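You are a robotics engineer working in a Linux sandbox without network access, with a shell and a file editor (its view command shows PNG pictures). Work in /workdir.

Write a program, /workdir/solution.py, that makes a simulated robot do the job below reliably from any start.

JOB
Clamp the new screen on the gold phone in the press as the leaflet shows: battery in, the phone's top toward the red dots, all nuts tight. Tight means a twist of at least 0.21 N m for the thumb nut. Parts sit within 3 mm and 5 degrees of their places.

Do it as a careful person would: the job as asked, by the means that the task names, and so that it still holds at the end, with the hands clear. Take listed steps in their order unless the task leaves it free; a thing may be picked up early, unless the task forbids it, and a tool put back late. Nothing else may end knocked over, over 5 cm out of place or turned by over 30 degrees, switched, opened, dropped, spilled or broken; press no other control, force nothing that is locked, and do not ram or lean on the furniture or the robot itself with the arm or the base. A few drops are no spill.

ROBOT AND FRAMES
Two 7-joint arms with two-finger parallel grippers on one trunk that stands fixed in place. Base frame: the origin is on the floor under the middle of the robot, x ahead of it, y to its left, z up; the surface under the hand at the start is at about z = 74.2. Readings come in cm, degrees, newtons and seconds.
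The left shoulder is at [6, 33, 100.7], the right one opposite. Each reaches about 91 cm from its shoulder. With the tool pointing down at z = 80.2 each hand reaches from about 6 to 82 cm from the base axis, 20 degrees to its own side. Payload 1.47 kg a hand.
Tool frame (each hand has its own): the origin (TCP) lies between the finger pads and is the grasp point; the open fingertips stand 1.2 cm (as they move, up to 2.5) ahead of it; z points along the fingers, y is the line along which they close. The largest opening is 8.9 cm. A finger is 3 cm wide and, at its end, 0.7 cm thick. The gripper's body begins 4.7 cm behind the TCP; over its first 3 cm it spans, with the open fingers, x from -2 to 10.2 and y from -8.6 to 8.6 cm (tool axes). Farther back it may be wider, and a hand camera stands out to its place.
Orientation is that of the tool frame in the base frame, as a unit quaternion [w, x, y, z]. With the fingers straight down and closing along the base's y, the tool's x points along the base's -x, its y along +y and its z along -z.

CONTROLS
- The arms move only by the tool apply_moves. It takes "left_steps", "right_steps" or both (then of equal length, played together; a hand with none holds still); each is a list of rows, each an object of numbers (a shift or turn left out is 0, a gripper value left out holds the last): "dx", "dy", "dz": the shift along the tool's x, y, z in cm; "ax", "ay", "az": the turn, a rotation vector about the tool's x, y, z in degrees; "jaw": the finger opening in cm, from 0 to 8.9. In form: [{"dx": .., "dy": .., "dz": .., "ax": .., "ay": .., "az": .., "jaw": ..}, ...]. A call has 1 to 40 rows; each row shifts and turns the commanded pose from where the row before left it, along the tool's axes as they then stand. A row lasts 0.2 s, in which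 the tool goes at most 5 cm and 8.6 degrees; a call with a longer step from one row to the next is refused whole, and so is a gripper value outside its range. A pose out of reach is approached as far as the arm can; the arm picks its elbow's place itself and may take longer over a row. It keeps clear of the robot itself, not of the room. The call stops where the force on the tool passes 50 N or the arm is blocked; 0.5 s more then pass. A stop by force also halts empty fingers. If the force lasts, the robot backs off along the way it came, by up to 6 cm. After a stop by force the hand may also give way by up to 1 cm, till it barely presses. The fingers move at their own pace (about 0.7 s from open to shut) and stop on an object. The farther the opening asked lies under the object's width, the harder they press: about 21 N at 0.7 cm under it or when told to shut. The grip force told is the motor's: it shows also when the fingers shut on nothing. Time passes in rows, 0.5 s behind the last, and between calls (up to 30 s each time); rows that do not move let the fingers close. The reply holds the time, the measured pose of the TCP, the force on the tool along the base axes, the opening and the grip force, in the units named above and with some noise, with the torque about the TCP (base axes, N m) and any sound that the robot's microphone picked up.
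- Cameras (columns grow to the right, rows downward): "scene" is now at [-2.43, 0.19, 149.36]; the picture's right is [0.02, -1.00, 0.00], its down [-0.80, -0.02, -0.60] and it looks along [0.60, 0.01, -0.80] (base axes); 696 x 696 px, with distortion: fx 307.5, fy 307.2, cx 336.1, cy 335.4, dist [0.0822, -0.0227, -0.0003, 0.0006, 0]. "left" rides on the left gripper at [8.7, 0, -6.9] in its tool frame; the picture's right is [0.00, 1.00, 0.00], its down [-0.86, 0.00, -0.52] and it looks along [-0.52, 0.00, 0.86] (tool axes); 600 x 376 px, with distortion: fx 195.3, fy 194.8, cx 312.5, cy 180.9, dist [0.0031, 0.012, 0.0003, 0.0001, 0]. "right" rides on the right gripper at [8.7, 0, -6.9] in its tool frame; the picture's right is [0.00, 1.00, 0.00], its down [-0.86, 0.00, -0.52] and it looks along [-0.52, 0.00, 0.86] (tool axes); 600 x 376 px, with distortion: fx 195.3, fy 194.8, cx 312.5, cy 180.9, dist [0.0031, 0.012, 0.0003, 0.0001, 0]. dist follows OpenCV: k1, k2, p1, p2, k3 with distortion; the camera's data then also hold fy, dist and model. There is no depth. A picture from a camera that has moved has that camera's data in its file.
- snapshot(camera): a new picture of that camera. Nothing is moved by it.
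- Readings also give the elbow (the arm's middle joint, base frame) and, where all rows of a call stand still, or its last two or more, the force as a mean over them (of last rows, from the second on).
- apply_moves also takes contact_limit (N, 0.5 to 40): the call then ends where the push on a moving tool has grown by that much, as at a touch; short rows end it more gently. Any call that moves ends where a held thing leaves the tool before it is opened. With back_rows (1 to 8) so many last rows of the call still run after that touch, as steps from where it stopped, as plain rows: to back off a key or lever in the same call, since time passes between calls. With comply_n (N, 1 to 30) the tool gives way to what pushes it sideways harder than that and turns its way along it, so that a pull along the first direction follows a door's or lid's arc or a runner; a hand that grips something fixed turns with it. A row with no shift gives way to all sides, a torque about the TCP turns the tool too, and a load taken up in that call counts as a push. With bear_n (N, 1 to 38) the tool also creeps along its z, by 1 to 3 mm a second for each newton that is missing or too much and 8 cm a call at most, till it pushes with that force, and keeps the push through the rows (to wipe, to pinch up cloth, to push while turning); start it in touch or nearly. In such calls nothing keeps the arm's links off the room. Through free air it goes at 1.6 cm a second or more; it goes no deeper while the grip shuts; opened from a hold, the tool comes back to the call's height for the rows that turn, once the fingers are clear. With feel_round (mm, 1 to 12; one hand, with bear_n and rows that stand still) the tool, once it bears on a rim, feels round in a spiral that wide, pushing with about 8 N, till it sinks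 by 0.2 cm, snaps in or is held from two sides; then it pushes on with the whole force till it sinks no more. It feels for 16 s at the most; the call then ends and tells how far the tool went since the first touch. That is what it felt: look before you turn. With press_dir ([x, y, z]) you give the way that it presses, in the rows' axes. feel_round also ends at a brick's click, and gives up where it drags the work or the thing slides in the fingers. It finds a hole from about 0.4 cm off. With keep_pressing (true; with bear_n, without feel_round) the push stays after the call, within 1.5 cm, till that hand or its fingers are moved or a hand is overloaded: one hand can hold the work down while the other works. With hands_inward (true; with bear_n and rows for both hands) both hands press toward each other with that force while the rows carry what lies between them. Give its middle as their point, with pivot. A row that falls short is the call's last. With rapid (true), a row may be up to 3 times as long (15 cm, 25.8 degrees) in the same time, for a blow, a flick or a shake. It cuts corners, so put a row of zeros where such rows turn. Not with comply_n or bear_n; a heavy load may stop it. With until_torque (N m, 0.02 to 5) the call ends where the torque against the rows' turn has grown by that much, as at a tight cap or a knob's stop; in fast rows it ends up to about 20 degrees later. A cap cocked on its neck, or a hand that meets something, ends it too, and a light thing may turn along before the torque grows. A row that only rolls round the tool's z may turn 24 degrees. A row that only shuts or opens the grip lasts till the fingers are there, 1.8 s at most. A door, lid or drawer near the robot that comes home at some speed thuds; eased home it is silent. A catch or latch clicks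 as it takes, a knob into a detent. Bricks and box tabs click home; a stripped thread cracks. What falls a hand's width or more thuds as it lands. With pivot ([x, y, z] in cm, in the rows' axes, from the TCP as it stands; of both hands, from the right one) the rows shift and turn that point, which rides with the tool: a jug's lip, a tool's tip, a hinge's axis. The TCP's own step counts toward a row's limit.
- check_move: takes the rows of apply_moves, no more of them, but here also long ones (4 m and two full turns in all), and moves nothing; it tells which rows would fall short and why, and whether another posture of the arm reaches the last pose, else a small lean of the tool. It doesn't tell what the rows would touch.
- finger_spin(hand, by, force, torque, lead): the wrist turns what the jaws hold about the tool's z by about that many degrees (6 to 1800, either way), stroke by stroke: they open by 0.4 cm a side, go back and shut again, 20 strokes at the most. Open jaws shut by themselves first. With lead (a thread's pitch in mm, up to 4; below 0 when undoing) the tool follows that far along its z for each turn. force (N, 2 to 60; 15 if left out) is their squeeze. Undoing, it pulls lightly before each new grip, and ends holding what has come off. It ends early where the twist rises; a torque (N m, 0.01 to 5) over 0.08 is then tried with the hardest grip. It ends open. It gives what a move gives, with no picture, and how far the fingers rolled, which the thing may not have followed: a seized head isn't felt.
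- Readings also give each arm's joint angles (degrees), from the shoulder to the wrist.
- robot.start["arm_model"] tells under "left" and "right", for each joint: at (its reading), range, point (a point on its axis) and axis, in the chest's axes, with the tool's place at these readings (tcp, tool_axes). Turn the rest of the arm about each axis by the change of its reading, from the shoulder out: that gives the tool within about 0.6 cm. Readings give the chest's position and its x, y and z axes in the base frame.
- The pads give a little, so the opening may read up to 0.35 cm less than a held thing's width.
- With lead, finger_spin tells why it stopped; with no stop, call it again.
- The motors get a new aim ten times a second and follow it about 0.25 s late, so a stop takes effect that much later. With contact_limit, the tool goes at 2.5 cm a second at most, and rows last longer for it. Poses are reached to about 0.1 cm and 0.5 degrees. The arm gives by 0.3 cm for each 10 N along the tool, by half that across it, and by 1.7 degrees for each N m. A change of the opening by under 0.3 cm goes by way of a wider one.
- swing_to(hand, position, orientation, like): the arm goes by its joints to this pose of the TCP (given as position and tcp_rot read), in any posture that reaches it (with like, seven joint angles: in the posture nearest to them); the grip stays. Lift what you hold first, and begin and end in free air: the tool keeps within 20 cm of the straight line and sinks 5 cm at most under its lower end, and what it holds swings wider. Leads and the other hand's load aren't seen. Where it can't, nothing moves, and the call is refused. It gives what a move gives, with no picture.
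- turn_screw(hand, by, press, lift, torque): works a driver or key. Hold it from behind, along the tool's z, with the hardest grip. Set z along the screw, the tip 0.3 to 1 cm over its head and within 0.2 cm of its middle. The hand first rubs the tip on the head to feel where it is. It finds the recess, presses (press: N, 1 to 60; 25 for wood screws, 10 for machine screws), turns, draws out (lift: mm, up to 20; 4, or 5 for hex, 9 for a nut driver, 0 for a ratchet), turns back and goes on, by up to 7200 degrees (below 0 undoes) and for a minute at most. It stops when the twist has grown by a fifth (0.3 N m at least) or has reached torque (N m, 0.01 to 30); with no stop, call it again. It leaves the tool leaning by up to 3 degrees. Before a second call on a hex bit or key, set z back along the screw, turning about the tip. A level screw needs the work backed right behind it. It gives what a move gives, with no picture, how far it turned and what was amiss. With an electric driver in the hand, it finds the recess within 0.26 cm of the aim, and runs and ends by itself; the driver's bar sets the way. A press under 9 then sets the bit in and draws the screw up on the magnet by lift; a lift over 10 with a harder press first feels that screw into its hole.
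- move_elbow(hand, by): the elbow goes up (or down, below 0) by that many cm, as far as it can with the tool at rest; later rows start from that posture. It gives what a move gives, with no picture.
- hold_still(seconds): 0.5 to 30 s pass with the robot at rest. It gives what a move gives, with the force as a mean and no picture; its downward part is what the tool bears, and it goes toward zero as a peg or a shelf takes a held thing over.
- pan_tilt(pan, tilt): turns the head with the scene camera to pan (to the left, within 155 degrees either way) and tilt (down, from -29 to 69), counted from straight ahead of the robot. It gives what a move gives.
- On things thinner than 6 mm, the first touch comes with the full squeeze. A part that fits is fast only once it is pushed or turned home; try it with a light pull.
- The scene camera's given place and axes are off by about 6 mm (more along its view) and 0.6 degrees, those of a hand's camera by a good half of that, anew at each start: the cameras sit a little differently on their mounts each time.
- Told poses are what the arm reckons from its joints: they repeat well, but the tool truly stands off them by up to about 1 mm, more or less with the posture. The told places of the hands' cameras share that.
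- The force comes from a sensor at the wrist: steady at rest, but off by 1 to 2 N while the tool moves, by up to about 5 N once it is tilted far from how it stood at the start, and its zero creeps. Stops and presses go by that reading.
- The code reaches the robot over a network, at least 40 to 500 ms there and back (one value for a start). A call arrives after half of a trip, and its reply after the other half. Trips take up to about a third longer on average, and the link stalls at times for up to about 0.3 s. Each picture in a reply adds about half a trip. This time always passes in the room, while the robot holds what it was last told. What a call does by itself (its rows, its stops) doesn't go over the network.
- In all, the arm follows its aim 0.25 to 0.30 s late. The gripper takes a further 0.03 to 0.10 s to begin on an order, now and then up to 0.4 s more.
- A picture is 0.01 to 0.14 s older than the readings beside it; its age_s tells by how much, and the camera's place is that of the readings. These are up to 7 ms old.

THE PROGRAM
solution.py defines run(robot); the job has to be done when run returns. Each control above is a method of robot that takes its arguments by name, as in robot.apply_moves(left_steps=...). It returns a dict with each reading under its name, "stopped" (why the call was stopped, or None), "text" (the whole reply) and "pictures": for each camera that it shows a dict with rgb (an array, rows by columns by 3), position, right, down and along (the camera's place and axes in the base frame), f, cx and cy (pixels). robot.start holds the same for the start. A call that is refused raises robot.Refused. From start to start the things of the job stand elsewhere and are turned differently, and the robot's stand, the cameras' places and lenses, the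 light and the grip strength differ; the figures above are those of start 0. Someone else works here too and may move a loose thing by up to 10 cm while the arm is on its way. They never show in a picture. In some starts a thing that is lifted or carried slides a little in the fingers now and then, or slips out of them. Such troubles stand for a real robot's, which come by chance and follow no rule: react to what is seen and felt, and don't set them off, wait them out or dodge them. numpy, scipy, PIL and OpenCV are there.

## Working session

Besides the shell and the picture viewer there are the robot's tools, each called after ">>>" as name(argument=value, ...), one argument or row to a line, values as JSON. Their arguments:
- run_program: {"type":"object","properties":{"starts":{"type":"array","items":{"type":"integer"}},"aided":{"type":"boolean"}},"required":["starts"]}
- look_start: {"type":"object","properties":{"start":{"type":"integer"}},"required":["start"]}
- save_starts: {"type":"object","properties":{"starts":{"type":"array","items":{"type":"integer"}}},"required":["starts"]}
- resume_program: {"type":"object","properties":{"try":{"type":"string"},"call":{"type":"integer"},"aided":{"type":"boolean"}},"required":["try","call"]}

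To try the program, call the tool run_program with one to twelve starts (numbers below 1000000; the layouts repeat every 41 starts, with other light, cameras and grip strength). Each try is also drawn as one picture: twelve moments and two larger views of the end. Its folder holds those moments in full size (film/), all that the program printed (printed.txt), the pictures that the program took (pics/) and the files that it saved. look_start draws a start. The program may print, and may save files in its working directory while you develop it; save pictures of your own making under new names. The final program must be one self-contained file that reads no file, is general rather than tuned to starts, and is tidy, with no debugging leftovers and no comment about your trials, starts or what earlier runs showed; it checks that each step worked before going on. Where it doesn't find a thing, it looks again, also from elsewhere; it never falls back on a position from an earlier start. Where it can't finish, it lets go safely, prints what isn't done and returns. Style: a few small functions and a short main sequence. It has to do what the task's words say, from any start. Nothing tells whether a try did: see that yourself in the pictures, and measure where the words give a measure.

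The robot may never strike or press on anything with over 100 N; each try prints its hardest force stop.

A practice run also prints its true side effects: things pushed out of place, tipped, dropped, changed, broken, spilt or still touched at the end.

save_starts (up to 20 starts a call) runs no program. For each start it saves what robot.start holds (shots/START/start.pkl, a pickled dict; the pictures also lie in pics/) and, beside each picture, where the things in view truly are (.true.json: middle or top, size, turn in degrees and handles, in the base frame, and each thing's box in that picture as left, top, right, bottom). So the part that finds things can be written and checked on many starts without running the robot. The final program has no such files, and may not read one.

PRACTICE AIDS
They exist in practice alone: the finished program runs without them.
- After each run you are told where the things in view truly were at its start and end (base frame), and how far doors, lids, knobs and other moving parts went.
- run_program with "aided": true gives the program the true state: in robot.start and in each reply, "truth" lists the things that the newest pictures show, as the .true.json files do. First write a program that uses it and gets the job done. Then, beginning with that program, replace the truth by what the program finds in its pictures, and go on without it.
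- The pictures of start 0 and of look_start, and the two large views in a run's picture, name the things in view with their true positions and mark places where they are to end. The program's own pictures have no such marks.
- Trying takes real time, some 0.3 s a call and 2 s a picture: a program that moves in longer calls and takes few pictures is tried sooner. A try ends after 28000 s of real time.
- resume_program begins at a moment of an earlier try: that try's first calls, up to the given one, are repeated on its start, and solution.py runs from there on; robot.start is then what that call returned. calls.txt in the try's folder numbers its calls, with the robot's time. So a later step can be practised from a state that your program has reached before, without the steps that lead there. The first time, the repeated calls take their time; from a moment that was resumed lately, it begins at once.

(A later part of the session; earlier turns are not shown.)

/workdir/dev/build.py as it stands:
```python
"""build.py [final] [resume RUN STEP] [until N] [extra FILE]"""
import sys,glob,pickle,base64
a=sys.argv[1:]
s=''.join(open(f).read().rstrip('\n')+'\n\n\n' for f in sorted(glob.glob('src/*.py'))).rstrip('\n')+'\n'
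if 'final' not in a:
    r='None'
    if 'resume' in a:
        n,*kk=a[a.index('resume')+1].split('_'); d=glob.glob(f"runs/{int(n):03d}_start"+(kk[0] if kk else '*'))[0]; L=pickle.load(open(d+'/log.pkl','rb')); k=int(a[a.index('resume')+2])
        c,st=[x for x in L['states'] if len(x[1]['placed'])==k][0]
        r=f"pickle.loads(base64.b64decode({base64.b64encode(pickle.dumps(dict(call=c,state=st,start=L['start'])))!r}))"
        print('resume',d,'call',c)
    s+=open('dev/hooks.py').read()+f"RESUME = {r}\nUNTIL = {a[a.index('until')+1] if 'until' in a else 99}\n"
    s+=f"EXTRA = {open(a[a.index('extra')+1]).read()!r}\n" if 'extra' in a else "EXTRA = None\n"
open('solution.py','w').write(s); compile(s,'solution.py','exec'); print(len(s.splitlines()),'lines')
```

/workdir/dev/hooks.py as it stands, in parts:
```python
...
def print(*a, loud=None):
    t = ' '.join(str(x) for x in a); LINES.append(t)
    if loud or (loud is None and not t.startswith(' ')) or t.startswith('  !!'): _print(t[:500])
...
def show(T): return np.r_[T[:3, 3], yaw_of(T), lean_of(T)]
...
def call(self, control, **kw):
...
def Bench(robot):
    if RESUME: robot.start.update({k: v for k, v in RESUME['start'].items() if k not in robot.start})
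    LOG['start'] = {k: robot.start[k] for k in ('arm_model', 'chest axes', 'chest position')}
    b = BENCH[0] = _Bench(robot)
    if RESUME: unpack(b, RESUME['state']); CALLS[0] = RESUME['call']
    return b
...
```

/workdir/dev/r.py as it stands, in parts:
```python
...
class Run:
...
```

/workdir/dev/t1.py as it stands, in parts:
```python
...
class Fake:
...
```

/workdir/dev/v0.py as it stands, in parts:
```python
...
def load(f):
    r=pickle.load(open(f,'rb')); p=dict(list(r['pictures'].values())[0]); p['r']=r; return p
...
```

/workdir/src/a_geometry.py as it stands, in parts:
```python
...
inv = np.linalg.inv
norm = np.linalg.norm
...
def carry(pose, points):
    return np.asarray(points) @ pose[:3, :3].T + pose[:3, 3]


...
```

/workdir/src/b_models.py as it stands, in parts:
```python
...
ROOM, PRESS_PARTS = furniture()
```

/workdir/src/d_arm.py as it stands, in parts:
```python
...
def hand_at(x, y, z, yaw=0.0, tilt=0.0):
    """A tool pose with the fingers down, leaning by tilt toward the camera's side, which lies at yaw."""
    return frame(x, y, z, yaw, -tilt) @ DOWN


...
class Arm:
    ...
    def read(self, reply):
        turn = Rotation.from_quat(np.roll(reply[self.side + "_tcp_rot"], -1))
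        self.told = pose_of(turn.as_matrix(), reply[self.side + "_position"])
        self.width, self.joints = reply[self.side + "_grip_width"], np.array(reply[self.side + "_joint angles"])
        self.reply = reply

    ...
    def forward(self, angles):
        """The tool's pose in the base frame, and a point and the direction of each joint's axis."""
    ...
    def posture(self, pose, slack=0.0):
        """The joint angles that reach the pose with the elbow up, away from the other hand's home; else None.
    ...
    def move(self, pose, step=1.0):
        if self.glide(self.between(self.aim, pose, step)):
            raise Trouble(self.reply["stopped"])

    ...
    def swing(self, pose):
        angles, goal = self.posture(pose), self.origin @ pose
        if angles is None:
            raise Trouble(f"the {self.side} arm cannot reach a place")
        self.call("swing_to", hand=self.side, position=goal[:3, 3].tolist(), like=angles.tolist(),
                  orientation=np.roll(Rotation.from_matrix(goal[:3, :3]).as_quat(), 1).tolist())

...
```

View /workdir/runs/020_start9/film.png

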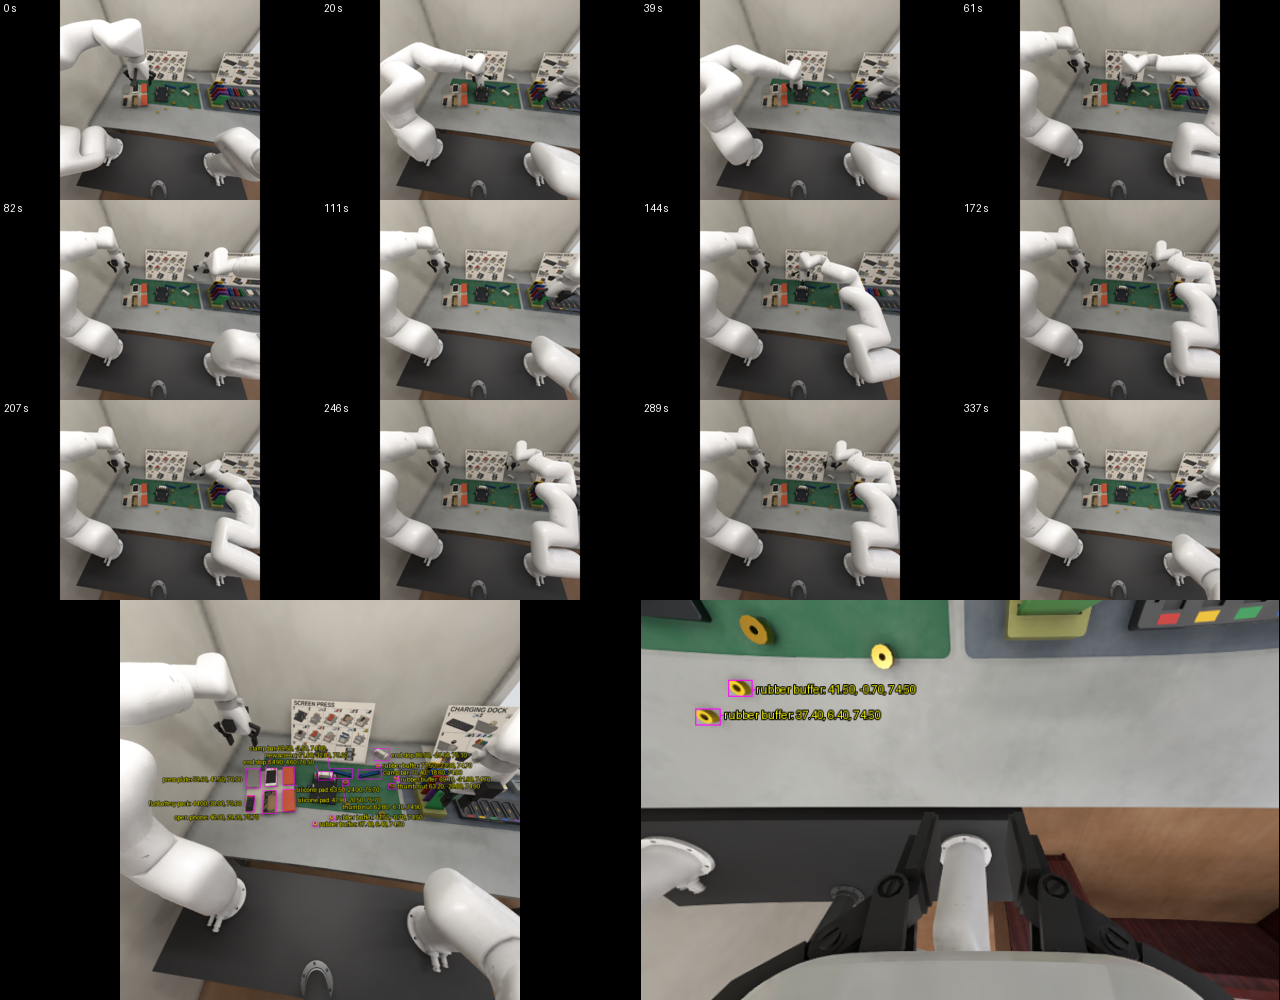

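```bash
cd /workdir && cat > /tmp/d.py <<'E'
exec(open('dev/r.py').read().split("if __name__")[0])
for n in (0,1,2,4,5,6,7,8,12,15):
    R=Run(f'20_{n}')
    for s in ('left','right'):
        J=np.array([c[4] for c in R.L['calls'] if c[6]==s]); E=np.array([c[5] for c in R.L['calls'] if c[6]==s])
        print(n,s[0],'J3',np.percentile(J[:,2],[0,10,50,90,100]).round(0),'J5',J[:,4].min().round(),J[:,4].max().round(),'J6',J[:,5].min().round(),'J7',J[:,6].min().round(),J[:,6].max().round(),'elb zmin',E[:,2].min().round(),'y',E[:,1].min().round(),E[:,1].max().round())
R=Run('20_5'); last=None
for c in R.L['calls']:
    if c[6]=='right' and 470<c[0]<538 and 'travel' in c[1]: print(c[1][:75],c[4].round(0))
E
python /tmp/d.py
```

```text
0 l J3 [-15.  -7.   1.  39.  47.] J5 -34.0 7.0 J6 28.0 J7 -170.0 125.0 elb zmin 107.0 y 19.0 34.0
0 r J3 [-30. -21.  19.  62. 136.] J5 -56.0 22.0 J6 8.0 J7 -92.0 166.0 elb zmin 106.0 y -54.0 -13.0
1 l J3 [-18.  -8.   1.  27.  48.] J5 -32.0 8.0 J6 30.0 J7 -171.0 121.0 elb zmin 106.0 y 17.0 34.0
1 r J3 [-74. -29.  19.  56. 133.] J5 -54.0 58.0 J6 18.0 J7 -93.0 176.0 elb zmin 109.0 y -50.0 -8.0
2 l J3 [-13.  -3.   3.  34. 100.] J5 -90.0 10.0 J6 30.0 J7 -176.0 111.0 elb zmin 102.0 y 15.0 39.0
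2 r J3 [ -0.  35. 100. 131. 151.] J5 -42.0 93.0 J6 21.0 J7 -106.0 157.0 elb zmin 101.0 y -39.0 -7.0
4 l J3 [-25. -13.  -4.  20.  82.] J5 -71.0 10.0 J6 25.0 J7 -172.0 105.0 elb zmin 108.0 y 17.0 41.0
4 r J3 [ -1.  44. 106. 132. 152.] J5 -55.0 90.0 J6 19.0 J7 -117.0 176.0 elb zmin 103.0 y -54.0 -5.0
5 l J3 [-9. 11. 18. 28. 36.] J5 -30.0 6.0 J6 29.0 J7 -161.0 114.0 elb zmin 107.0 y 18.0 37.0
5 r J3 [-29. -12.  42.  92. 141.] J5 -98.0 140.0 J6 -95.0 J7 -176.0 176.0 elb zmin 99.0 y -51.0 -12.0
6 l J3 [-26.  -2.  10.  40.  55.] J5 -30.0 6.0 J6 23.0 J7 -176.0 108.0 elb zmin 114.0 y 21.0 39.0
6 r J3 [-18.  -8.  44.  80. 136.] J5 -75.0 16.0 J6 24.0 J7 -92.0 162.0 elb zmin 106.0 y -58.0 -14.0
7 l J3 [-20. -14.  -5.  20.  41.] J5 -31.0 13.0 J6 27.0 J7 -166.0 110.0 elb zmin 110.0 y 19.0 34.0
7 r J3 [-26. -17.  16.  47. 113.] J5 -41.0 27.0 J6 18.0 J7 -92.0 170.0 elb zmin 109.0 y -39.0 -14.0
8 l J3 [-19.  -5.   6.  16.  37.] J5 -30.0 10.0 J6 27.0 J7 -161.0 111.0 elb zmin 109.0 y 17.0 35.0
8 r J3 [-21. -11.  24.  71. 130.] J5 -73.0 21.0 J6 11.0 J7 -93.0 163.0 elb zmin 104.0 y -55.0 -13.0
12 l J3 [-47. -33. -14.  23.  40.] J5 -28.0 30.0 J6 28.0 J7 -171.0 107.0 elb zmin 108.0 y 16.0 35.0
12 r J3 [-22. -18.  11.  70. 136.] J5 -118.0 18.0 J6 20.0 J7 -90.0 171.0 elb zmin 99.0 y -57.0 -12.0
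15 l J3 [-23.  -8.   0.  27.  42.] J5 -30.0 18.0 J6 29.0 J7 -173.0 112.0 elb zmin 108.0 y 18.0 35.0
15 r J3 [-35. -24.  44.  71. 130.] J5 -83.0 20.0 J6 16.0 J7 -94.0 158.0 elb zmin 105.0 y -54.0 -15.0
#473 t1180 r take/travel [  7.24 -17.06   6.54   0.45   0.11] w4.37 g0.0 F[ [14. 47. -0. 73.  0. 60. 13.]
#481 t1195 r insert/travel [  3.8   -4.81   9.75 105.29   0.51] w2.76 g21.5 [ 12.  48.  20.  68. -16.  66. -74.]
#508 t1388 r take/travel [ 25.9  -25.64   6.79  44.86  47.95] w3.43 g0.0 F[ [-16.  78.  41.  43.   1.  35. -62.]
#516 t1404 r put_down/travel [-11.18 -15.5    3.85  20.42  47.87] w2.76 g24 [-24.  40.  51. 152.  23. -53. -38.]
#521 t1414 r take/travel [ -9.96 -14.91   6.56   4.92   0.11] w4.37 g0.1 F[ [  -5.   53.   48.   78.  140.  -66. -138.]
#531 t1430 r insert/travel [-12.15  -4.38   7.08  66.92   0.81] w1.87 g0.0  [  -0.   85.   94.   72.   94.  -94. -175.]
#534 t1437 r look_for/look_over/travel [-16.14  -9.33  15.    -0.02  20.04] [-20.  48.  84. 112. 108. -70. -90.]
#536 t1439 r look_for/look_over/travel [-16.12   0.63  15.04  -0.02  19.92] [  3.  54.  76.  92. 106. -77. -89.]
```

```bash
cd /workdir && cat > /tmp/d.py <<'E'
exec(open('dev/r.py').read().split("if __name__")[0])
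def dist(p,B):
    q=carry(inv(np.vstack([B[:3],[0,0,0,1]])),p); return norm(np.maximum(abs(q)-B[3,:3],0),axis=1)
def fore(a,J):
    T,P,A=a.forward(J); P=carry(inv(a.origin),P); ax=A[4]@a.origin[:3,:3]
    w=P[4]+ax*((P[5]-P[4])@ax); s=np.sign((w-P[3])@ax)
    pts=w-np.arange(0,36,2)[:,None]*ax*s; D=np.array([dist(pts,B) for B in ROOM]); k=np.unravel_index(D.argmin(),D.shape)
    return f"d{D.min():.1f} box{k[0]} s{2*k[1]} at{pts[k[1]].round(0)}",D.min()
for n,cs in (('20_9',(75,78,80)),('20_19',(303,305,314,322,330,338,340,351)),('20_5',(508,549,550))):
    R=Run(n); b=Bench(Fake(int(n[3:]))); st=R.L['states'][-1][1]
    for a,(o,m,g) in zip(b.arms,st['arms']): a.origin=o
    for c in R.L['calls']:
        if c[0] in cs:
            a=b.right; po=a.posture(c[3],1.2)
            print(n,c[0],fore(a,c[4])[0],'| ideal',None if po is None else fore(a,po)[0],'blocked' in c[1])
print(carry(inv(a.origin),a.points)-a.shoulder, a.rest)
for n in (0,1,2,4,6,7,8,12,15):
    R=Run(f'20_{n}'); b=Bench(Fake(n)); st=R.L['states'][-1][1]
    for a,(o,m,g) in zip(b.arms,st['arms']): a.origin=o
    for a in b.arms:
        r=sorted((fore(a,c[4])[::-1]+(c[0],) for c in R.L['calls'] if c[6]==a.side and c[0]>45),key=lambda x:x[0])[0]; print(n,a.side,r[1:],end=' ')
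    print()
E
python /tmp/d.py
```

```text
20_9 75 d10.2 box4 s0 at[ 11. -42.  23.] | ideal d12.5 box4 s0 at[ 11. -40.  25.] False
20_9 78 d7.7 box4 s0 at[ 11. -41.  20.] | ideal d10.3 box4 s0 at[ 11. -39.  22.] False
20_9 80 d7.7 box4 s0 at[ 11. -41.  20.] | ideal d10.2 box4 s0 at[ 12. -39.  22.] True
20_19 303 d7.0 box4 s4 at[  4. -40.  19.] | ideal d17.2 box4 s0 at[  7. -30.  22.] False
20_19 305 d6.9 box4 s4 at[  5. -40.  19.] | ideal d17.4 box4 s0 at[  8. -30.  22.] True
20_19 314 d6.8 box4 s4 at[  4. -41.  20.] | ideal d16.1 box4 s0 at[  8. -32.  23.] False
20_19 322 d6.9 box4 s4 at[  4. -41.  19.] | ideal d16.8 box4 s0 at[  8. -31.  23.] False
20_19 330 d6.8 box4 s4 at[  4. -41.  20.] | ideal d16.4 box4 s0 at[  8. -31.  23.] False
20_19 338 d9.7 box4 s4 at[  6. -40.  22.] | ideal d16.0 box4 s0 at[  9. -32.  23.] False
20_19 340 d7.2 box4 s8 at[  3. -41.  20.] | ideal d14.8 box4 s0 at[  9. -32.  20.] False
20_19 351 d6.0 box4 s6 at[  3. -41.  19.] | ideal d17.2 box4 s0 at[  8. -29.  21.] True
20_5 508 d11.7 box4 s0 at[  7. -35.  21.] | ideal d13.7 box4 s0 at[  7. -34.  22.] False
20_5 549 d28.5 box4 s34 at[-22. -25.  29.] | ideal d33.9 box0 s0 at[-21.  -4.  32.] False
20_5 550 d27.8 box0 s0 at[-35.  -0.  26.] | ideal d27.8 box0 s0 at[-39. -13.  26.] False
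[[  0.     0.     0.  ]
 [  0.     0.     0.  ]
 [ -5.19 -11.31  26.53]
 [ -0.67  -9.3   28.27]
 [ 29.46   8.55  25.63]
 [ 29.46   8.55  25.63]
 [ 35.75  12.82  15.93]] [  65.56  -25.13  -38.62  127.35  -16.07   73.43 -145.66]
0 left ('d22.0 box7 s0 at[ 2. 33. 32.]', 209) 0 right ('d15.0 box4 s0 at[ -3. -37.  27.]', 83) 
1 left ('d20.9 box7 s0 at[-14.  34.  32.]', 135) 1 right ('d15.0 box4 s0 at[-15. -41.  27.]', 325) 
2 left ('d12.3 box7 s34 at[-21.  43.  28.]', 660) 2 right ('d16.9 box4 s0 at[  7. -30.  21.]', 570) 
4 left ('d15.0 box7 s34 at[-18.  40.  37.]', 622) 4 right ('d18.2 box4 s0 at[ -6. -32.  27.]', 80) 
6 left ('d22.5 box7 s0 at[-9. 33. 32.]', 229) 6 right ('d13.1 box4 s0 at[ -0. -42.  27.]', 101) 
7 left ('d21.3 box7 s34 at[-48.  34.  61.]', 54) 7 right ('d15.3 box4 s0 at[ -9. -36.  27.]', 81) 
8 left ('d21.2 box7 s0 at[-8. 34. 32.]', 243) 8 right ('d11.2 box4 s0 at[  5. -42.  25.]', 288) 
12 left ('d23.3 box7 s0 at[-10.  32.  51.]', 711) 12 right ('d9.9 box4 s14 at[ -1. -40.  22.]', 330) 
15 left ('d23.2 box7 s0 at[-10.  32.  51.]', 648) 15 right ('d13.9 box4 s0 at[  6. -41.  27.]', 415) 
```

```bash
cd /workdir && cat > /tmp/d.py <<'E'
import pickle
for n,cs in (('020_start5',(549,550)),('020_start19',(314,340))):
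    L=pickle.load(open(f'runs/{n}/log.pkl','rb'))
    for c in L['calls']:
        if c[0] in cs: print([l for l in c[2].split('\n') if not l.startswith(('left','right_','chest','head'))])
E
python /tmp/d.py
cat > dev/x1.py <<'E'
arm = bench.right
def st(w): print(w, show(arm.pose), arm.joints.round(0), 'ideal', arm.posture(arm.pose, 1.2).round(0), arm.reply['right_elbow'], arm.reply['t'], [l for l in arm.reply['text'].split('\n') if not l.startswith(('left', 'right_', 'chest', 'head', 't:'))], loud=True)
st('start')
for by in (30, 30):
    arm.call('move_elbow', hand='right', by=by); st('elbow')
arm.move(hand_at(0, -10, 14, 100), 2.5); st('moved')
arm.call('move_elbow', hand='right', by=30); st('elbow')
arm.move(hand_at(-4, 5, 14, -100), 2.5); st('moved')
arm.call('move_elbow', hand='right', by=30); st('elbow')
arm.move(hand_at(-22, -34, 22, 0, 25), 2.5); st('moved')
arm.call('move_elbow', hand='right', by=30); st('elbow')
arm.move(arm.home, 2.5); st('home')
arm.swing(arm.home); st('swung')
arm.move(hand_at(-18, -20, 8, 60), 2.5); st('moved')
arm.call('move_elbow', hand='right', by=30); st('elbow')
arm.move(hand_at(-24, -30, 8, -90), 2.5); st('moved')
arm.call('move_elbow', hand='right', by=30); st('elbow')
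arm.move(hand_at(0, 0, 14, 0), 2.5); st('moved')
E
python dev/build.py resume 20_9 1 until 0 extra dev/x1.py
```

```text
['t: 1462.2', 'right hand out of reach, approached as far as the arm can: row 9 (row 9: joint 6, 7 at its end (1 is at the shoulder); short by 0.5 cm and 4.0 degrees)', "right joints allow a turn about the tool's z of: [360.0, 0.0]"]
['t: 1467.5', "right joints allow a turn about the tool's z of: [270.0, -140.0]"]
['t: 497.4', "right joints allow a turn about the tool's z of: [250.0, -160.0]", 'the right forearm leant on something, up to 30 N', 'hardest press of base, trunk or arm so far: 55 N', 'stops so far: 1']
['t: 549.9', "right joints allow a turn about the tool's z of: [240.0, -160.0]", 'the right forearm leant on something, up to 15 N', 'hardest press of base, trunk or arm so far: 55 N', 'stops so far: 1']
resume runs/020_start9 call 73
1328 lines
```

>>> resume_program(
  try="runs/020_start9",
  call=75,
)

```text
start 9: the program ran to its end; ended at 185 s after 15 calls; force stops 0; side effects: none; picture: runs/024_start9/film.png
truly, at the start (base frame, cm): end stop middle [86.5, -25.6, 75.1], turned -131.0 degrees; end stop middle [61.6, -18.7, 75.3], turned -129.0 degrees; silicone pad middle [47.9, 20.5, 75.7], turned -77.0 degrees; silicone pad middle [63.5, 24.0, 75.7], turned -77.0 degrees; open phone middle [46.0, 29.2, 75.7], turned -77.0 degrees; flat battery pack middle [44.0, 38.0, 75.6], turned -77.0 degrees; new screen middle [61.6, 32.8, 75.6], turned -77.0 degrees; press plate middle [59.6, 41.5, 76.0], turned -77.0 degrees; clamp bar middle [69.5, -3.5, 74.8], turned 76.0 degrees; clamp bar middle [70.4, -18.6, 74.8], turned 113.0 degrees; rubber buffer middle [37.4, 6.4, 74.5], turned -131.0 degrees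; rubber buffer middle [69.1, -31.9, 74.7], turned 39.0 degrees; rubber buffer middle [41.5, -0.7, 74.5], turned 143.0 degrees; rubber buffer middle [77.5, -23.3, 74.7], turned -9.0 degrees; thumb nut middle [63.2, -29.0, 74.9], turned 116.0 degrees; thumb nut middle [62.8, -6.1, 74.9], turned 47.0 degrees
truly, at the end (base frame, cm): end stop middle [86.5, -25.6, 75.1], turned -131.0 degrees; end stop middle [64.9, 4.6, 76.5], turned -90.0 degrees; silicone pad middle [47.9, 20.5, 75.7], turned -77.0 degrees; silicone pad middle [63.5, 24.0, 75.7], turned -77.0 degrees; open phone middle [46.0, 29.2, 75.7], turned -77.0 degrees; flat battery pack middle [44.0, 38.0, 75.6], turned -77.0 degrees; new screen middle [61.6, 32.8, 75.6], turned -77.0 degrees; press plate middle [59.6, 41.5, 76.0], turned -77.0 degrees; clamp bar middle [69.5, -3.5, 74.8], turned 76.0 degrees; clamp bar middle [70.4, -18.6, 74.8], turned 113.0 degrees; rubber buffer middle [37.4, 6.4, 74.5], turned -131.0 degrees; rubber buffer middle [69.1, -31.9, 74.7], turned 39.0 degrees; rubber buffer middle [41.5, -0.7, 74.5], turned 143.0 degrees; rubber buffer middle [77.5, -23.3, 74.7], turned -9.0 degrees; thumb nut middle [63.2, -29.0, 74.9], turned 116.0 degrees; thumb nut middle [62.8, -6.1, 74.9], turned 47.0 degrees
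27.   0.  93.   0.  60. -72.] [23.81, -28.0, 124.11] 157.6 ['right hand out of reach, approached as far as the arm can: row 1']
moved [ -4.05   4.97  13.99 -99.93   0.23] [ 48.  38.  -9.  75.   6.  67. 138.] ideal [ 41.  38.   0.  75.   0.  67. 141.] [21.59, -17.08, 120.49] 163.2 ["right joints allow a turn about the tool's z of: [40.0, -340.0]"]
elbow [ -4.09   5.    13.99 -99.68   0.34] [ 48.  38.  -9.  75.   6.  67. 138.] ideal [ 42.  38.   0.  75.   0.  67. 141.] [21.59, -17.08, 120.49] 164.1 ['right hand out of reach, approached as far as the arm can: row 1']
moved [-22.16 -33.91  21.86  -0.15  25.29] [ 38. -63. -26. 165. -40.  56.  38.] ideal [  9. -58.   0. 168.  -5.  45.  12.] [-11.39, -49.6, 118.3] 168.4 ["right joints allow a turn about the tool's z of: [210.0, -240.0]"]
elbow [-22.16 -33.9   21.85  -0.22  25.18] [ 13. -57.  -3. 167. -10.  46.  16.] ideal [  9. -58.   0. 167.  -6.  45.  13.] [-15.3, -38.11, 120.89] 169.7 ['right hand out of reach, approached as far as the arm can: row 1']
home [-21.94 -40.05  26.92   0.2    0.34] [ 13. -36. -14. 138.  -8.  77.   3.] ideal [ -5. -35.   0. 139.   0.  76.  -5.] [-6.51, -37.1, 127.39] 171.1 ["right joints allow a turn about the tool's z of: [260.0, -250.0]"]
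swung [-21.98 -40.02  27.01   0.2    0.26] [ -4. -35.  -0. 138.   0.  76.  -5.] ideal [ -5. -35.   0. 139.   0.  76.  -5.] [-6.39, -32.1, 127.8] 172.3 []
moved [-17.89 -20.01   7.93  59.97   0.26] [ 16.  -3.  11. 145.   1.  38. -33.] ideal [ 27.  -3.   0. 145.  -0.  38. -33.] [9.18, -31.0, 130.2] 175.3 ["right joints allow a turn about the tool's z of: [210.0, -140.0]"]
elbow [-17.94 -20.07   7.91  59.97   0.26] [ 16.  -3.  11. 145.   1.  38. -33.] ideal [ 27.  -3.   0. 145.  -0.  38. -33.] [9.11, -31.1, 130.19] 176.2 ['right hand out of reach, approached as far as the arm can: row 1']
moved [-24.03 -30.01   8.   -90.11   0.26] [ -3. -23.  20. 163.  13.  40.  96.] ideal [ 15. -22.   0. 163.   0.  39. 105.] [-0.99, -30.81, 129.62] 180.7 ["right joints allow a turn about the tool's z of: [120.0, -330.0]"]
elbow [-24.02 -29.98   8.01 -89.87   0.26] [ -3. -23.  20. 163.  12.  40.  96.] ideal [ 15. -22.   0. 163.   0.  39. 105.] [-0.91, -30.8, 129.61] 181.6 ['right hand out of reach, approached as far as the arm can: row 1']
moved [ 0.24 -0.11 13.92 -0.15  0.32] [ 16.  42.  30.  74. -21.  70.  46.] ideal [36. 38.  0. 75. -0. 67. 36.] [27.39, -24.19, 119.39] 185.4 ["right joints allow a turn about the tool's z of: [140.0, -240.0]"]
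end call 88 real 23
```

```bash
cd /workdir && head -5 runs/024_start9/printed.txt | cut -c1-170
```

```text
start [ 28.33 -31.23   7.28  48.91  40.07] [-20.  74.  44.  48. -10.  42. -56.] ideal [ -2.  68.   0.  46.  43.  48. -75.] [34.7, -39.39, 105.01] 150.6 ["right joints all
elbow [ 28.29 -31.27   7.33  48.98  40.13] [-12.  69.  24.  48.  15.  42. -66.] ideal [ -2.  67.   0.  46.  43.  47. -76.] [34.9, -37.11, 106.71] 151.9 ['right hand out o
elbow [ 28.28 -31.21   7.29  48.91  40.07] [-12.  69.  25.  48.  15.  42. -66.] ideal [ -2.  68.   0.  46.  43.  47. -75.] [34.89, -36.99, 106.59] 152.8 ['right hand out 
moved [ 0.15 -9.93 13.97 99.62  0.11] [  9.  29.  23.  93. -12.  61. -64.] ideal [ 28.  27.   0.  93.   0.  60. -72.] [23.7, -28.0, 124.1] 156.6 ["right joints allow a tu
elbow [ 0.15 -9.94 13.96 99.62  0.11] [  9.  29.  23.  93. -12.  61. -64.] ideal [ 28.  27.   0.  93.   0.  60. -72.] [23.81, -28.0, 124.11] 157.6 ['right hand out of rea
```

```bash
cd /workdir && cat > /tmp/d.py <<'E'
import pickle,glob,collections
for d in sorted(glob.glob('runs/020_*')):
    L=pickle.load(open(d+'/log.pkl','rb')); C=collections.defaultdict(list)
    for c in L['calls']:
        for l in c[2].split('\n'):
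            if not l.startswith(('left_','right_','chest','head','t:','left joints allow','right joints allow','fingers rolled','strokes','stops so far','hardest press')) and 'as much as was asked' not in l and 'twist at' not in l:
                import re
                C[re.sub(r'[-0-9.]+','#',l)[:110]].append(c[0])
    print(d[5:])
    for k,v in C.items(): print('    ',k,len(v),v[:4])
E
python /tmp/d.py | head -120;  awk '/step 1 end/,/found/' runs/020_start8/log.txt | cut -c1-200 | head -10
```

```text
020_start0
     the left tool went since the first touch: [#, #, #] 2 [299, 412]
     stopped in row # (left hand): it sank and bears again, or is held from two sides; the commanded pose is now th 2 [299, 412]
     the right tool went since the first touch: [#, #, #] 3 [371, 455, 534]
     stopped: it turns too hard, or the strokes slip, at about # N m 1 [472]
     stopped in row # (right hand): it sank and bears again, or is held from two sides; the commanded pose is now t 1 [534]
020_start1
     the right tool went since the first touch: [#, #, #] 7 [231, 291, 310, 331]
     stopped in row # (right hand): it sank and bears again, or is held from two sides; the commanded pose is now t 7 [231, 291, 310, 331]
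     the left tool went since the first touch: [#, #, #] 1 [501]
     stopped in row # (left hand): it sank and bears again, or is held from two sides; the commanded pose is now th 1 [501]
020_start12
     the left tool went since the first touch: [#, #, #] 3 [276, 296, 370]
     stopped in row # (left hand): it sank and bears again, or is held from two sides; the commanded pose is now th 3 [276, 296, 370]
     the right tool went since the first touch: [#, #, #] 3 [426, 467, 533]
     stopped in row # (right hand): it sank and bears again, or is held from two sides; the commanded pose is now t 2 [426, 467]
     stopped: it turns too hard, or the strokes slip, at about # N m 2 [597, 705]
020_start15
     the left tool went since the first touch: [#, #, #] 4 [70, 466, 561, 616]
     the right tool went since the first touch: [#, #, #] 3 [382, 430, 509]
     stopped in row # (right hand): it sank and bears again, or is held from two sides; the commanded pose is now t 3 [382, 430, 509]
     stopped in row # (left hand): it sank and bears again, or is held from two sides; the commanded pose is now th 3 [466, 561, 616]
     stopped in row # (right hand): the held thing left the tool; the commanded pose is now the measured one 1 [540]
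020_start19
     the right tool went since the first touch: [#, #, #] 2 [275, 297]
     stopped in row # (right hand): it sank and bears again, or is held from two sides; the commanded pose is now t 2 [275, 297]
     the right forearm leant on something, up to # N 19 [305, 306, 307, 314]
     stopped in row # (right hand): the arm was blocked (forearm on something outside); the commanded pose is now t 3 [305, 351, 374]
020_start2
     the left tool went since the first touch: [#, #, #] 2 [162, 456]
     the right tool went since the first touch: [#, #, #] 8 [243, 264, 380, 402]
     stopped in row # (right hand): it sank and bears again, or is held from two sides; the commanded pose is now t 7 [264, 380, 402, 422]
     stopped in row # (left hand): it sank and bears again, or is held from two sides; the commanded pose is now th 1 [456]
020_start4
     the right tool went since the first touch: [#, #, #] 5 [307, 362, 421, 457]
     stopped in row # (right hand): it sank and bears again, or is held from two sides; the commanded pose is now t 3 [307, 421, 457]
020_start5
     the right tool went since the first touch: [#, #, #] 3 [292, 449, 485]
     stopped in row # (right hand): it sank and bears again, or is held from two sides; the commanded pose is now t 3 [292, 449, 485]
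     stopped in row # (right hand): the held thing left the tool; the commanded pose is now the measured one 2 [305, 531]
     stopped in row # (left hand): the held thing left the tool; the commanded pose is now the measured one 1 [388]
     the left tool went since the first touch: [#, #, #] 1 [409]
     stopped in row # (left hand): it sank and bears again, or is held from two sides; the commanded pose is now th 1 [409]
     right hand out of reach, approached as far as the arm can: row # (row #: joint #, # at its end (# is at the sh 2 [531, 549]
020_start6
     the left tool went since the first touch: [#, #, #] 2 [371, 493]
     stopped in row # (left hand): it sank and bears again, or is held from two sides; the commanded pose is now th 2 [371, 493]
     the right tool went since the first touch: [#, #, #] 2 [410, 444]
     stopped in row # (right hand): it sank and bears again, or is held from two sides; the commanded pose is now t 2 [410, 444]
020_start7
     the right tool went since the first touch: [#, #, #] 5 [268, 325, 379, 410]
     stopped in row # (right hand): it sank and bears again, or is held from two sides; the commanded pose is now t 5 [268, 325, 379, 410]
     the left tool went since the first touch: [#, #, #] 2 [288, 344]
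     stopped in row # (left hand): it sank and bears again, or is held from two sides; the commanded pose is now th 2 [288, 344]
020_start8
     the right tool went since the first touch: [#, #, #] 4 [373, 443, 478, 530]
     stopped in row # (right hand): it sank and bears again, or is held from two sides; the commanded pose is now t 4 [373, 443, 478, 530]
     the left tool went since the first touch: [#, #, #] 1 [405]
020_start9
     the right forearm leant on something, up to # N 23 [80, 81, 82, 95]
     stopped in row # (right hand): the arm was blocked (forearm on something outside); the commanded pose is now t 7 [80, 95, 110, 139]
 == step 1 end stop call 83 t 186/129 real 282
  plan end stop [ -0.17 -38.48   1.01   6.86] right yaw 0 tilt 0 open 4.0 -> [ -7.45   0.     2.3  -90.  ] True
    #84 t189 r take/jaw [-22.17 -39.93  26.97  -0.02   0.16] w3.96 g0.0 F[0.2, -0.4, -0.6] T[0.07, 0.04, 0.0]
    #85 t193 l take/travel/travel [-1.92 33.05 26.11 -0.01  0.11] w3.2 g0.0 F[-0.1, 0.3, 0.4] T[-0.04, -0.02, 0.01]
    #86 t197 r take/travel [ -0.24 -38.3    7.17   6.97   0.36] w3.96 g0.1 F[0.0, 1.4, 0.5] T[-0.12, 0.0, 0.0]
    best find_again [87] end stop q1.00 [ -0.25 -38.49   1.07   6.76   0.34] d[-0.08  0.    0.06] [-0.3 -0.1 -0.1]
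    #88 t199 r take/align/move [ -0.33 -38.62   6.93   6.86   0.26] w3.96 g0.1 F[0.2, 0.6, -0.1] T[-0.06, 0.03, 0.01]
    #89 t201 r take/lower [ -0.27 -38.61   4.12   6.86   0.26] w3.96 g0.0 F[0.2, 1.7, 0.8] T[-0.17, 0.02, -0.01]
    best find_again [87, 90] end stop q1.00 [ -0.24 -38.5    1.1    6.7    0.36] d[ 0.01 -0.01  0.03] [ 0.1 -0.2 -0.1]
    #91 t203 r take/align/move [ -0.28 -38.59   4.01   6.86   0.26] w3.96 g0.0 F[0.0, 1.0, 0.6] T[-0.1, 0.0, 0.01]
```

```bash
cd /workdir && python dev/r.py 20_8 calls 92 94 | cut -c1-200; awk '/step 10 rubber/,/call 361/' runs/020_start2/log.txt | grep -v "look_over\|best locate\|press_in\|/jaw\|align" | cut -c1-170 | sed 's/ T\[[^]]*\]//' | head -60
```

```text
#92 t204 r take/align/move [ -0.3  -38.48   4.01   6.86   0.26] w3.96 g0.0 F[-0.2, 0.5, -0.3] T[-0.04, -0.03, 0.01]
#93 t205 r take/align/move [ -0.21 -38.44   4.03   6.86   0.26] w3.96 g0.0 F[0.2, 0.2, -0.5] T[0.02, 0.01, 0.0]
#94 t207 r take/lower [ -0.16 -38.37   3.44   6.86   0.41] w3.96 g0.2 F[-0.2, 0.4, -0.6] T[-0.02, -0.03, 0.0] STOP row 5 (right hand): touch
 == step 10 rubber buffer call 268 t 395/472 real 659
  plan rubber buffer [ -6.52 -25.98  -0.3    0.  ] right yaw 0 tilt 0 open 3.5 -> [  3.8   4.8   5.1 -90. ] True
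    #270 t479 r take/travel [ -5.64 -26.     6.4   -0.06   0.41] w3.51 g0.0 F[0.0, -0.3, 0.1]
    best find_again [271] rubber buffer q0.70 [ -6.69 -26.03  -0.3    0.     1.21] d[-0.17 -0.05  0.01] [-0.4 -1.1 -0. ]
    #273 t482 r take/lower [ -5.68 -26.03   2.69   0.06   0.41] w3.51 g0.0 F[-0.3, -0.1, 0.2]
    best find_again [271, 274] rubber buffer q0.79 [ -6.65 -26.04  -0.21   0.51   2.3 ] d[ 0.04 -0.01  0.08] [-0.1 -1.1  0.5]
    #276 t485 r take/lower [ -5.77 -26.01   1.46   0.52   0.41] w3.51 g0.1 F[0.0, -0.3, 0.0]
    #278 t488 r take/move [ -5.81 -25.97   3.49   0.52   0.41] w1.79 g16.3 F[-0.2, -0.5, -0.4]
  took 1.79 [-0.86  0.    1.67]
    #279 t494 r insert/travel [  3.75   3.86   9.47 -89.78   2.59] w1.79 g16.4 F[-0.2, 0.3, -0.2]
    fit in_hand [280] rubber buffer q0.82 [  3.63   4.7    7.8  -89.78] d[ 0.09 -0.12 -0.03] [ 0.  -0.4 -0. ]
    #282 t499 r insert/drop_in/lower [  3.92   3.96   6.77 -89.78   2.68] w1.79 g16.1 F[-0.4, -0.2, 1.8]
  inserted [  3.92   3.96   6.77 -89.78   2.68]
    #284 t502 r let_go/move [  3.9    3.94   8.43 -89.78   2.68] w2.73 g0.0 F[-0.2, 0.3, -0.5]
    #285 t503 r check_seat/move [  3.95   3.92  11.48 -89.78   2.68] w2.73 g0.1 F[0.0, -0.1, -0.2]
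    fit check_seat [286] rubber buffer q0.98 [3.82 4.75 5.17 0.08] d[ 0.05 -0.08  0.05] [ 0.3 -0.5  0. ]
 == step 11 rubber buffer call 286 t 395/503 real 696
  plan rubber buffer [-11.65 -33.21  -0.28   0.  ] right yaw 0 tilt 0 open 3.5 -> [-3.8 -4.8  5.1 15. ] True
    #288 t508 r take/travel [-11.65 -33.25   6.37   0.17   0.26] w3.51 g0.1 F[-0.2, 0.2, 0.2]
    best find_again [289] rubber buffer q0.88 [-11.89 -33.23  -0.45   0.32   1.12] d[-0.24 -0.03 -0.17] [ 0.1 -1.1  0.3]
    #291 t512 r take/lower [-11.83 -33.23   2.49   0.06   0.26] w3.51 g0.1 F[-0.5, 0.0, 0.0]
    best find_again [289, 292] rubber buffer q0.88 [-11.89 -33.23  -0.41   0.34   3.29] d[0.01 0.01 0.03] [-0.  -2.2  0. ]
    #296 t516 r take/lower [-11.93 -33.26   1.28   0.06   0.26] w3.51 g0.1 F[-0.1, -0.2, 0.1]
    #298 t520 r take/move [-11.96 -33.26   3.31  -0.06   0.26] w1.87 g18.5 F[-0.3, -0.3, -0.6]
  took 1.87 [0.05 0.   1.7 ]
    #299 t524 r insert/travel [-3.72 -4.81  9.53 15.01  3.46] w1.87 g19.0 F[-0.2, -0.6, 0.2]
    fit in_hand [300] rubber buffer q0.79 [-4.17 -4.95  7.86 15.  ] d[-0.42 -0.02  0.03] [-0.1  0.9  0. ]
    #303 t529 r insert/drop_in/lower [-3.3  -4.72  8.23 15.01  2.89] w1.85 g18.8 F[0.1, 0.1, 0.5] STOP row 10 (right hand): touch
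    #304 t529 r insert/move [-3.41 -4.72  9.07 15.01  2.89] w1.85 g18.9 F[-0.6, 0.3, -0.6]
    #305 t530 r insert/move [-3.39 -4.72  9.11 15.01  2.89] w1.85 g18.7 F[-0.2, 0.0, -0.1]
    fit in_hand [306] rubber buffer q0.77 [-3.82 -4.84  7.45 15.01] d[0.01 0.01 0.02] [-0.1  1.   0. ]
    #310 t536 r insert/drop_in/lower [-3.39 -4.62  8.21 15.01  1.38] w1.85 g18.8 F[0.3, 0.2, 0.1] STOP row 11 (right hand): touch
    #311 t537 r insert/move [-3.38 -4.78  9.25 15.01  1.49] w1.85 g19.0 F[-0.5, 0.0, -0.1]
    #312 t538 r insert/move [-3.38 -4.76  9.24 15.01  1.38] w1.85 g19.3 F[-0.2, 0.1, -0.1]
    fit in_hand [313] rubber buffer q0.75 [-3.74 -4.85  7.59 15.  ] d[0.03 0.01 0.01] [-0.   0.8  0. ]
    #317 t543 r insert/drop_in/lower [-3.36 -4.75  8.2  15.12  1.04] w1.85 g18.8 F[-0.3, -0.1, 0.5] STOP row 10 (right hand): touch
    #318 t544 r insert/move [-3.35 -4.77  9.07 14.99  1.04] w1.85 g18.7 F[-0.2, 0.0, 0.3]
    #319 t544 r insert/move [-3.35 -4.72  9.1  15.12  1.04] w1.85 g18.7 F[-0.2, -0.3, 0.3]
    fit in_hand [320] rubber buffer q0.77 [-3.67 -4.83  7.46 15.12] d[ 0.02 -0.03  0.02] [0.  0.2 0. ]
    #324 t550 r insert/drop_in/lower [-3.54 -4.8   8.18 15.12  0.51] w1.85 g18.3 F[-0.4, -0.3, 0.3] STOP row 10 (right hand): touch
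    #325 t551 r insert/move [-3.56 -4.81  9.14 15.12  0.51] w1.85 g18.6 F[-0.3, -0.4, -0.1]
    #326 t551 r insert/move [-3.55 -4.8   9.12 15.12  0.51] w1.85 g18.4 F[-0.5, 0.1, 0.1]
  !! insert: the rubber buffer does not go in
Trying again: the rubber buffer does not go in
    #327 t554 r recover/put_down/travel [-10.05 -14.98   3.41  20.09   0.11] w1.85 g18.6 F[-0.2, -0.5, -0.3]
    #328 t557 r recover/put_down/lower [-10.05 -14.99   1.3   20.09   0.11] w1.85 g19.1 F[-0.3, -0.3, 0.3] STOP row 12 (right hand): touch
    #330 t560 r put_down/let_go/move [-10.11 -14.99   3.06  20.09   0.11] w2.73 g0.1 F[-0.5, 0.0, -0.1]
 found rubber buffer [ -9.84 -14.89  -0.1   -0.98  16.88] 0.78 call 336
  plan rubber buffer [ -9.84 -14.89  -0.1   -0.98] right yaw 15 tilt 0 open 3.5 -> [-3.8 -4.8  5.1  0. ] True
    #338 t575 r take/travel [ -9.39 -14.63   6.53  14.45  16.78] w3.48 g0.1 F[-0.1, -0.4, 0.4]
    best find_again [339] rubber buffer q0.75 [ -9.76 -14.88  -0.23  -1.05  17.29] d[ 0.11  0.03 -0.1 ] [0.4 0.7 0. ]
    #341 t578 r take/lower [ -9.27 -14.63   2.66  14.8   17.1 ] w3.48 g0.1 F[0.1, -0.2, 0.7]
    best find_again [339, 342] rubber buffer q0.63 [ -9.89 -14.92  -0.37  -1.32  16.68] d[-0.09 -0.02 -0.18] [ 0.3 -0.5 -0.3]
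    #346 t583 r take/lower [ -9.45 -14.76   1.63  14.32  16.66] w3.48 g0.0 F[0.2, -0.4, 0.8] STOP row 7 (right hand): touch
    #347 t584 r take/move [ -9.45 -14.76   1.63  14.32  16.66] w3.48 g0.1 F[0.1, -0.4, 0.9]
    #349 t587 r take/move [ -9.44 -14.76   3.7   14.22  16.63] w1.85 g19.8 F[0.2, -0.7, 0.1]
  took 1.85 [0.12 0.   2.06]
    #350 t589 r insert/travel [-3.93 -4.77  9.97 15.12  0.26] w1.85 g19.7 F[-0.7, -0.1, -0.1]
    fit in_hand [351] rubber buffer q0.47 [-3.8  -4.74  7.89  0.12] d[ 0.02 -0.01 -0.02] [ 0.2 -0.7  0. ]
    best in_hand [351] rubber buffer q0.72 [-3.93 -4.84  8.02 -1.14 22.56] d[-0.11 -0.1   0.11] [  6.  -21.7   0. ]
```

```bash
cd /workdir && python dev/r.py 20_2 fits 271 351 find_again,in_hand 295
```

```text
(no output)
```

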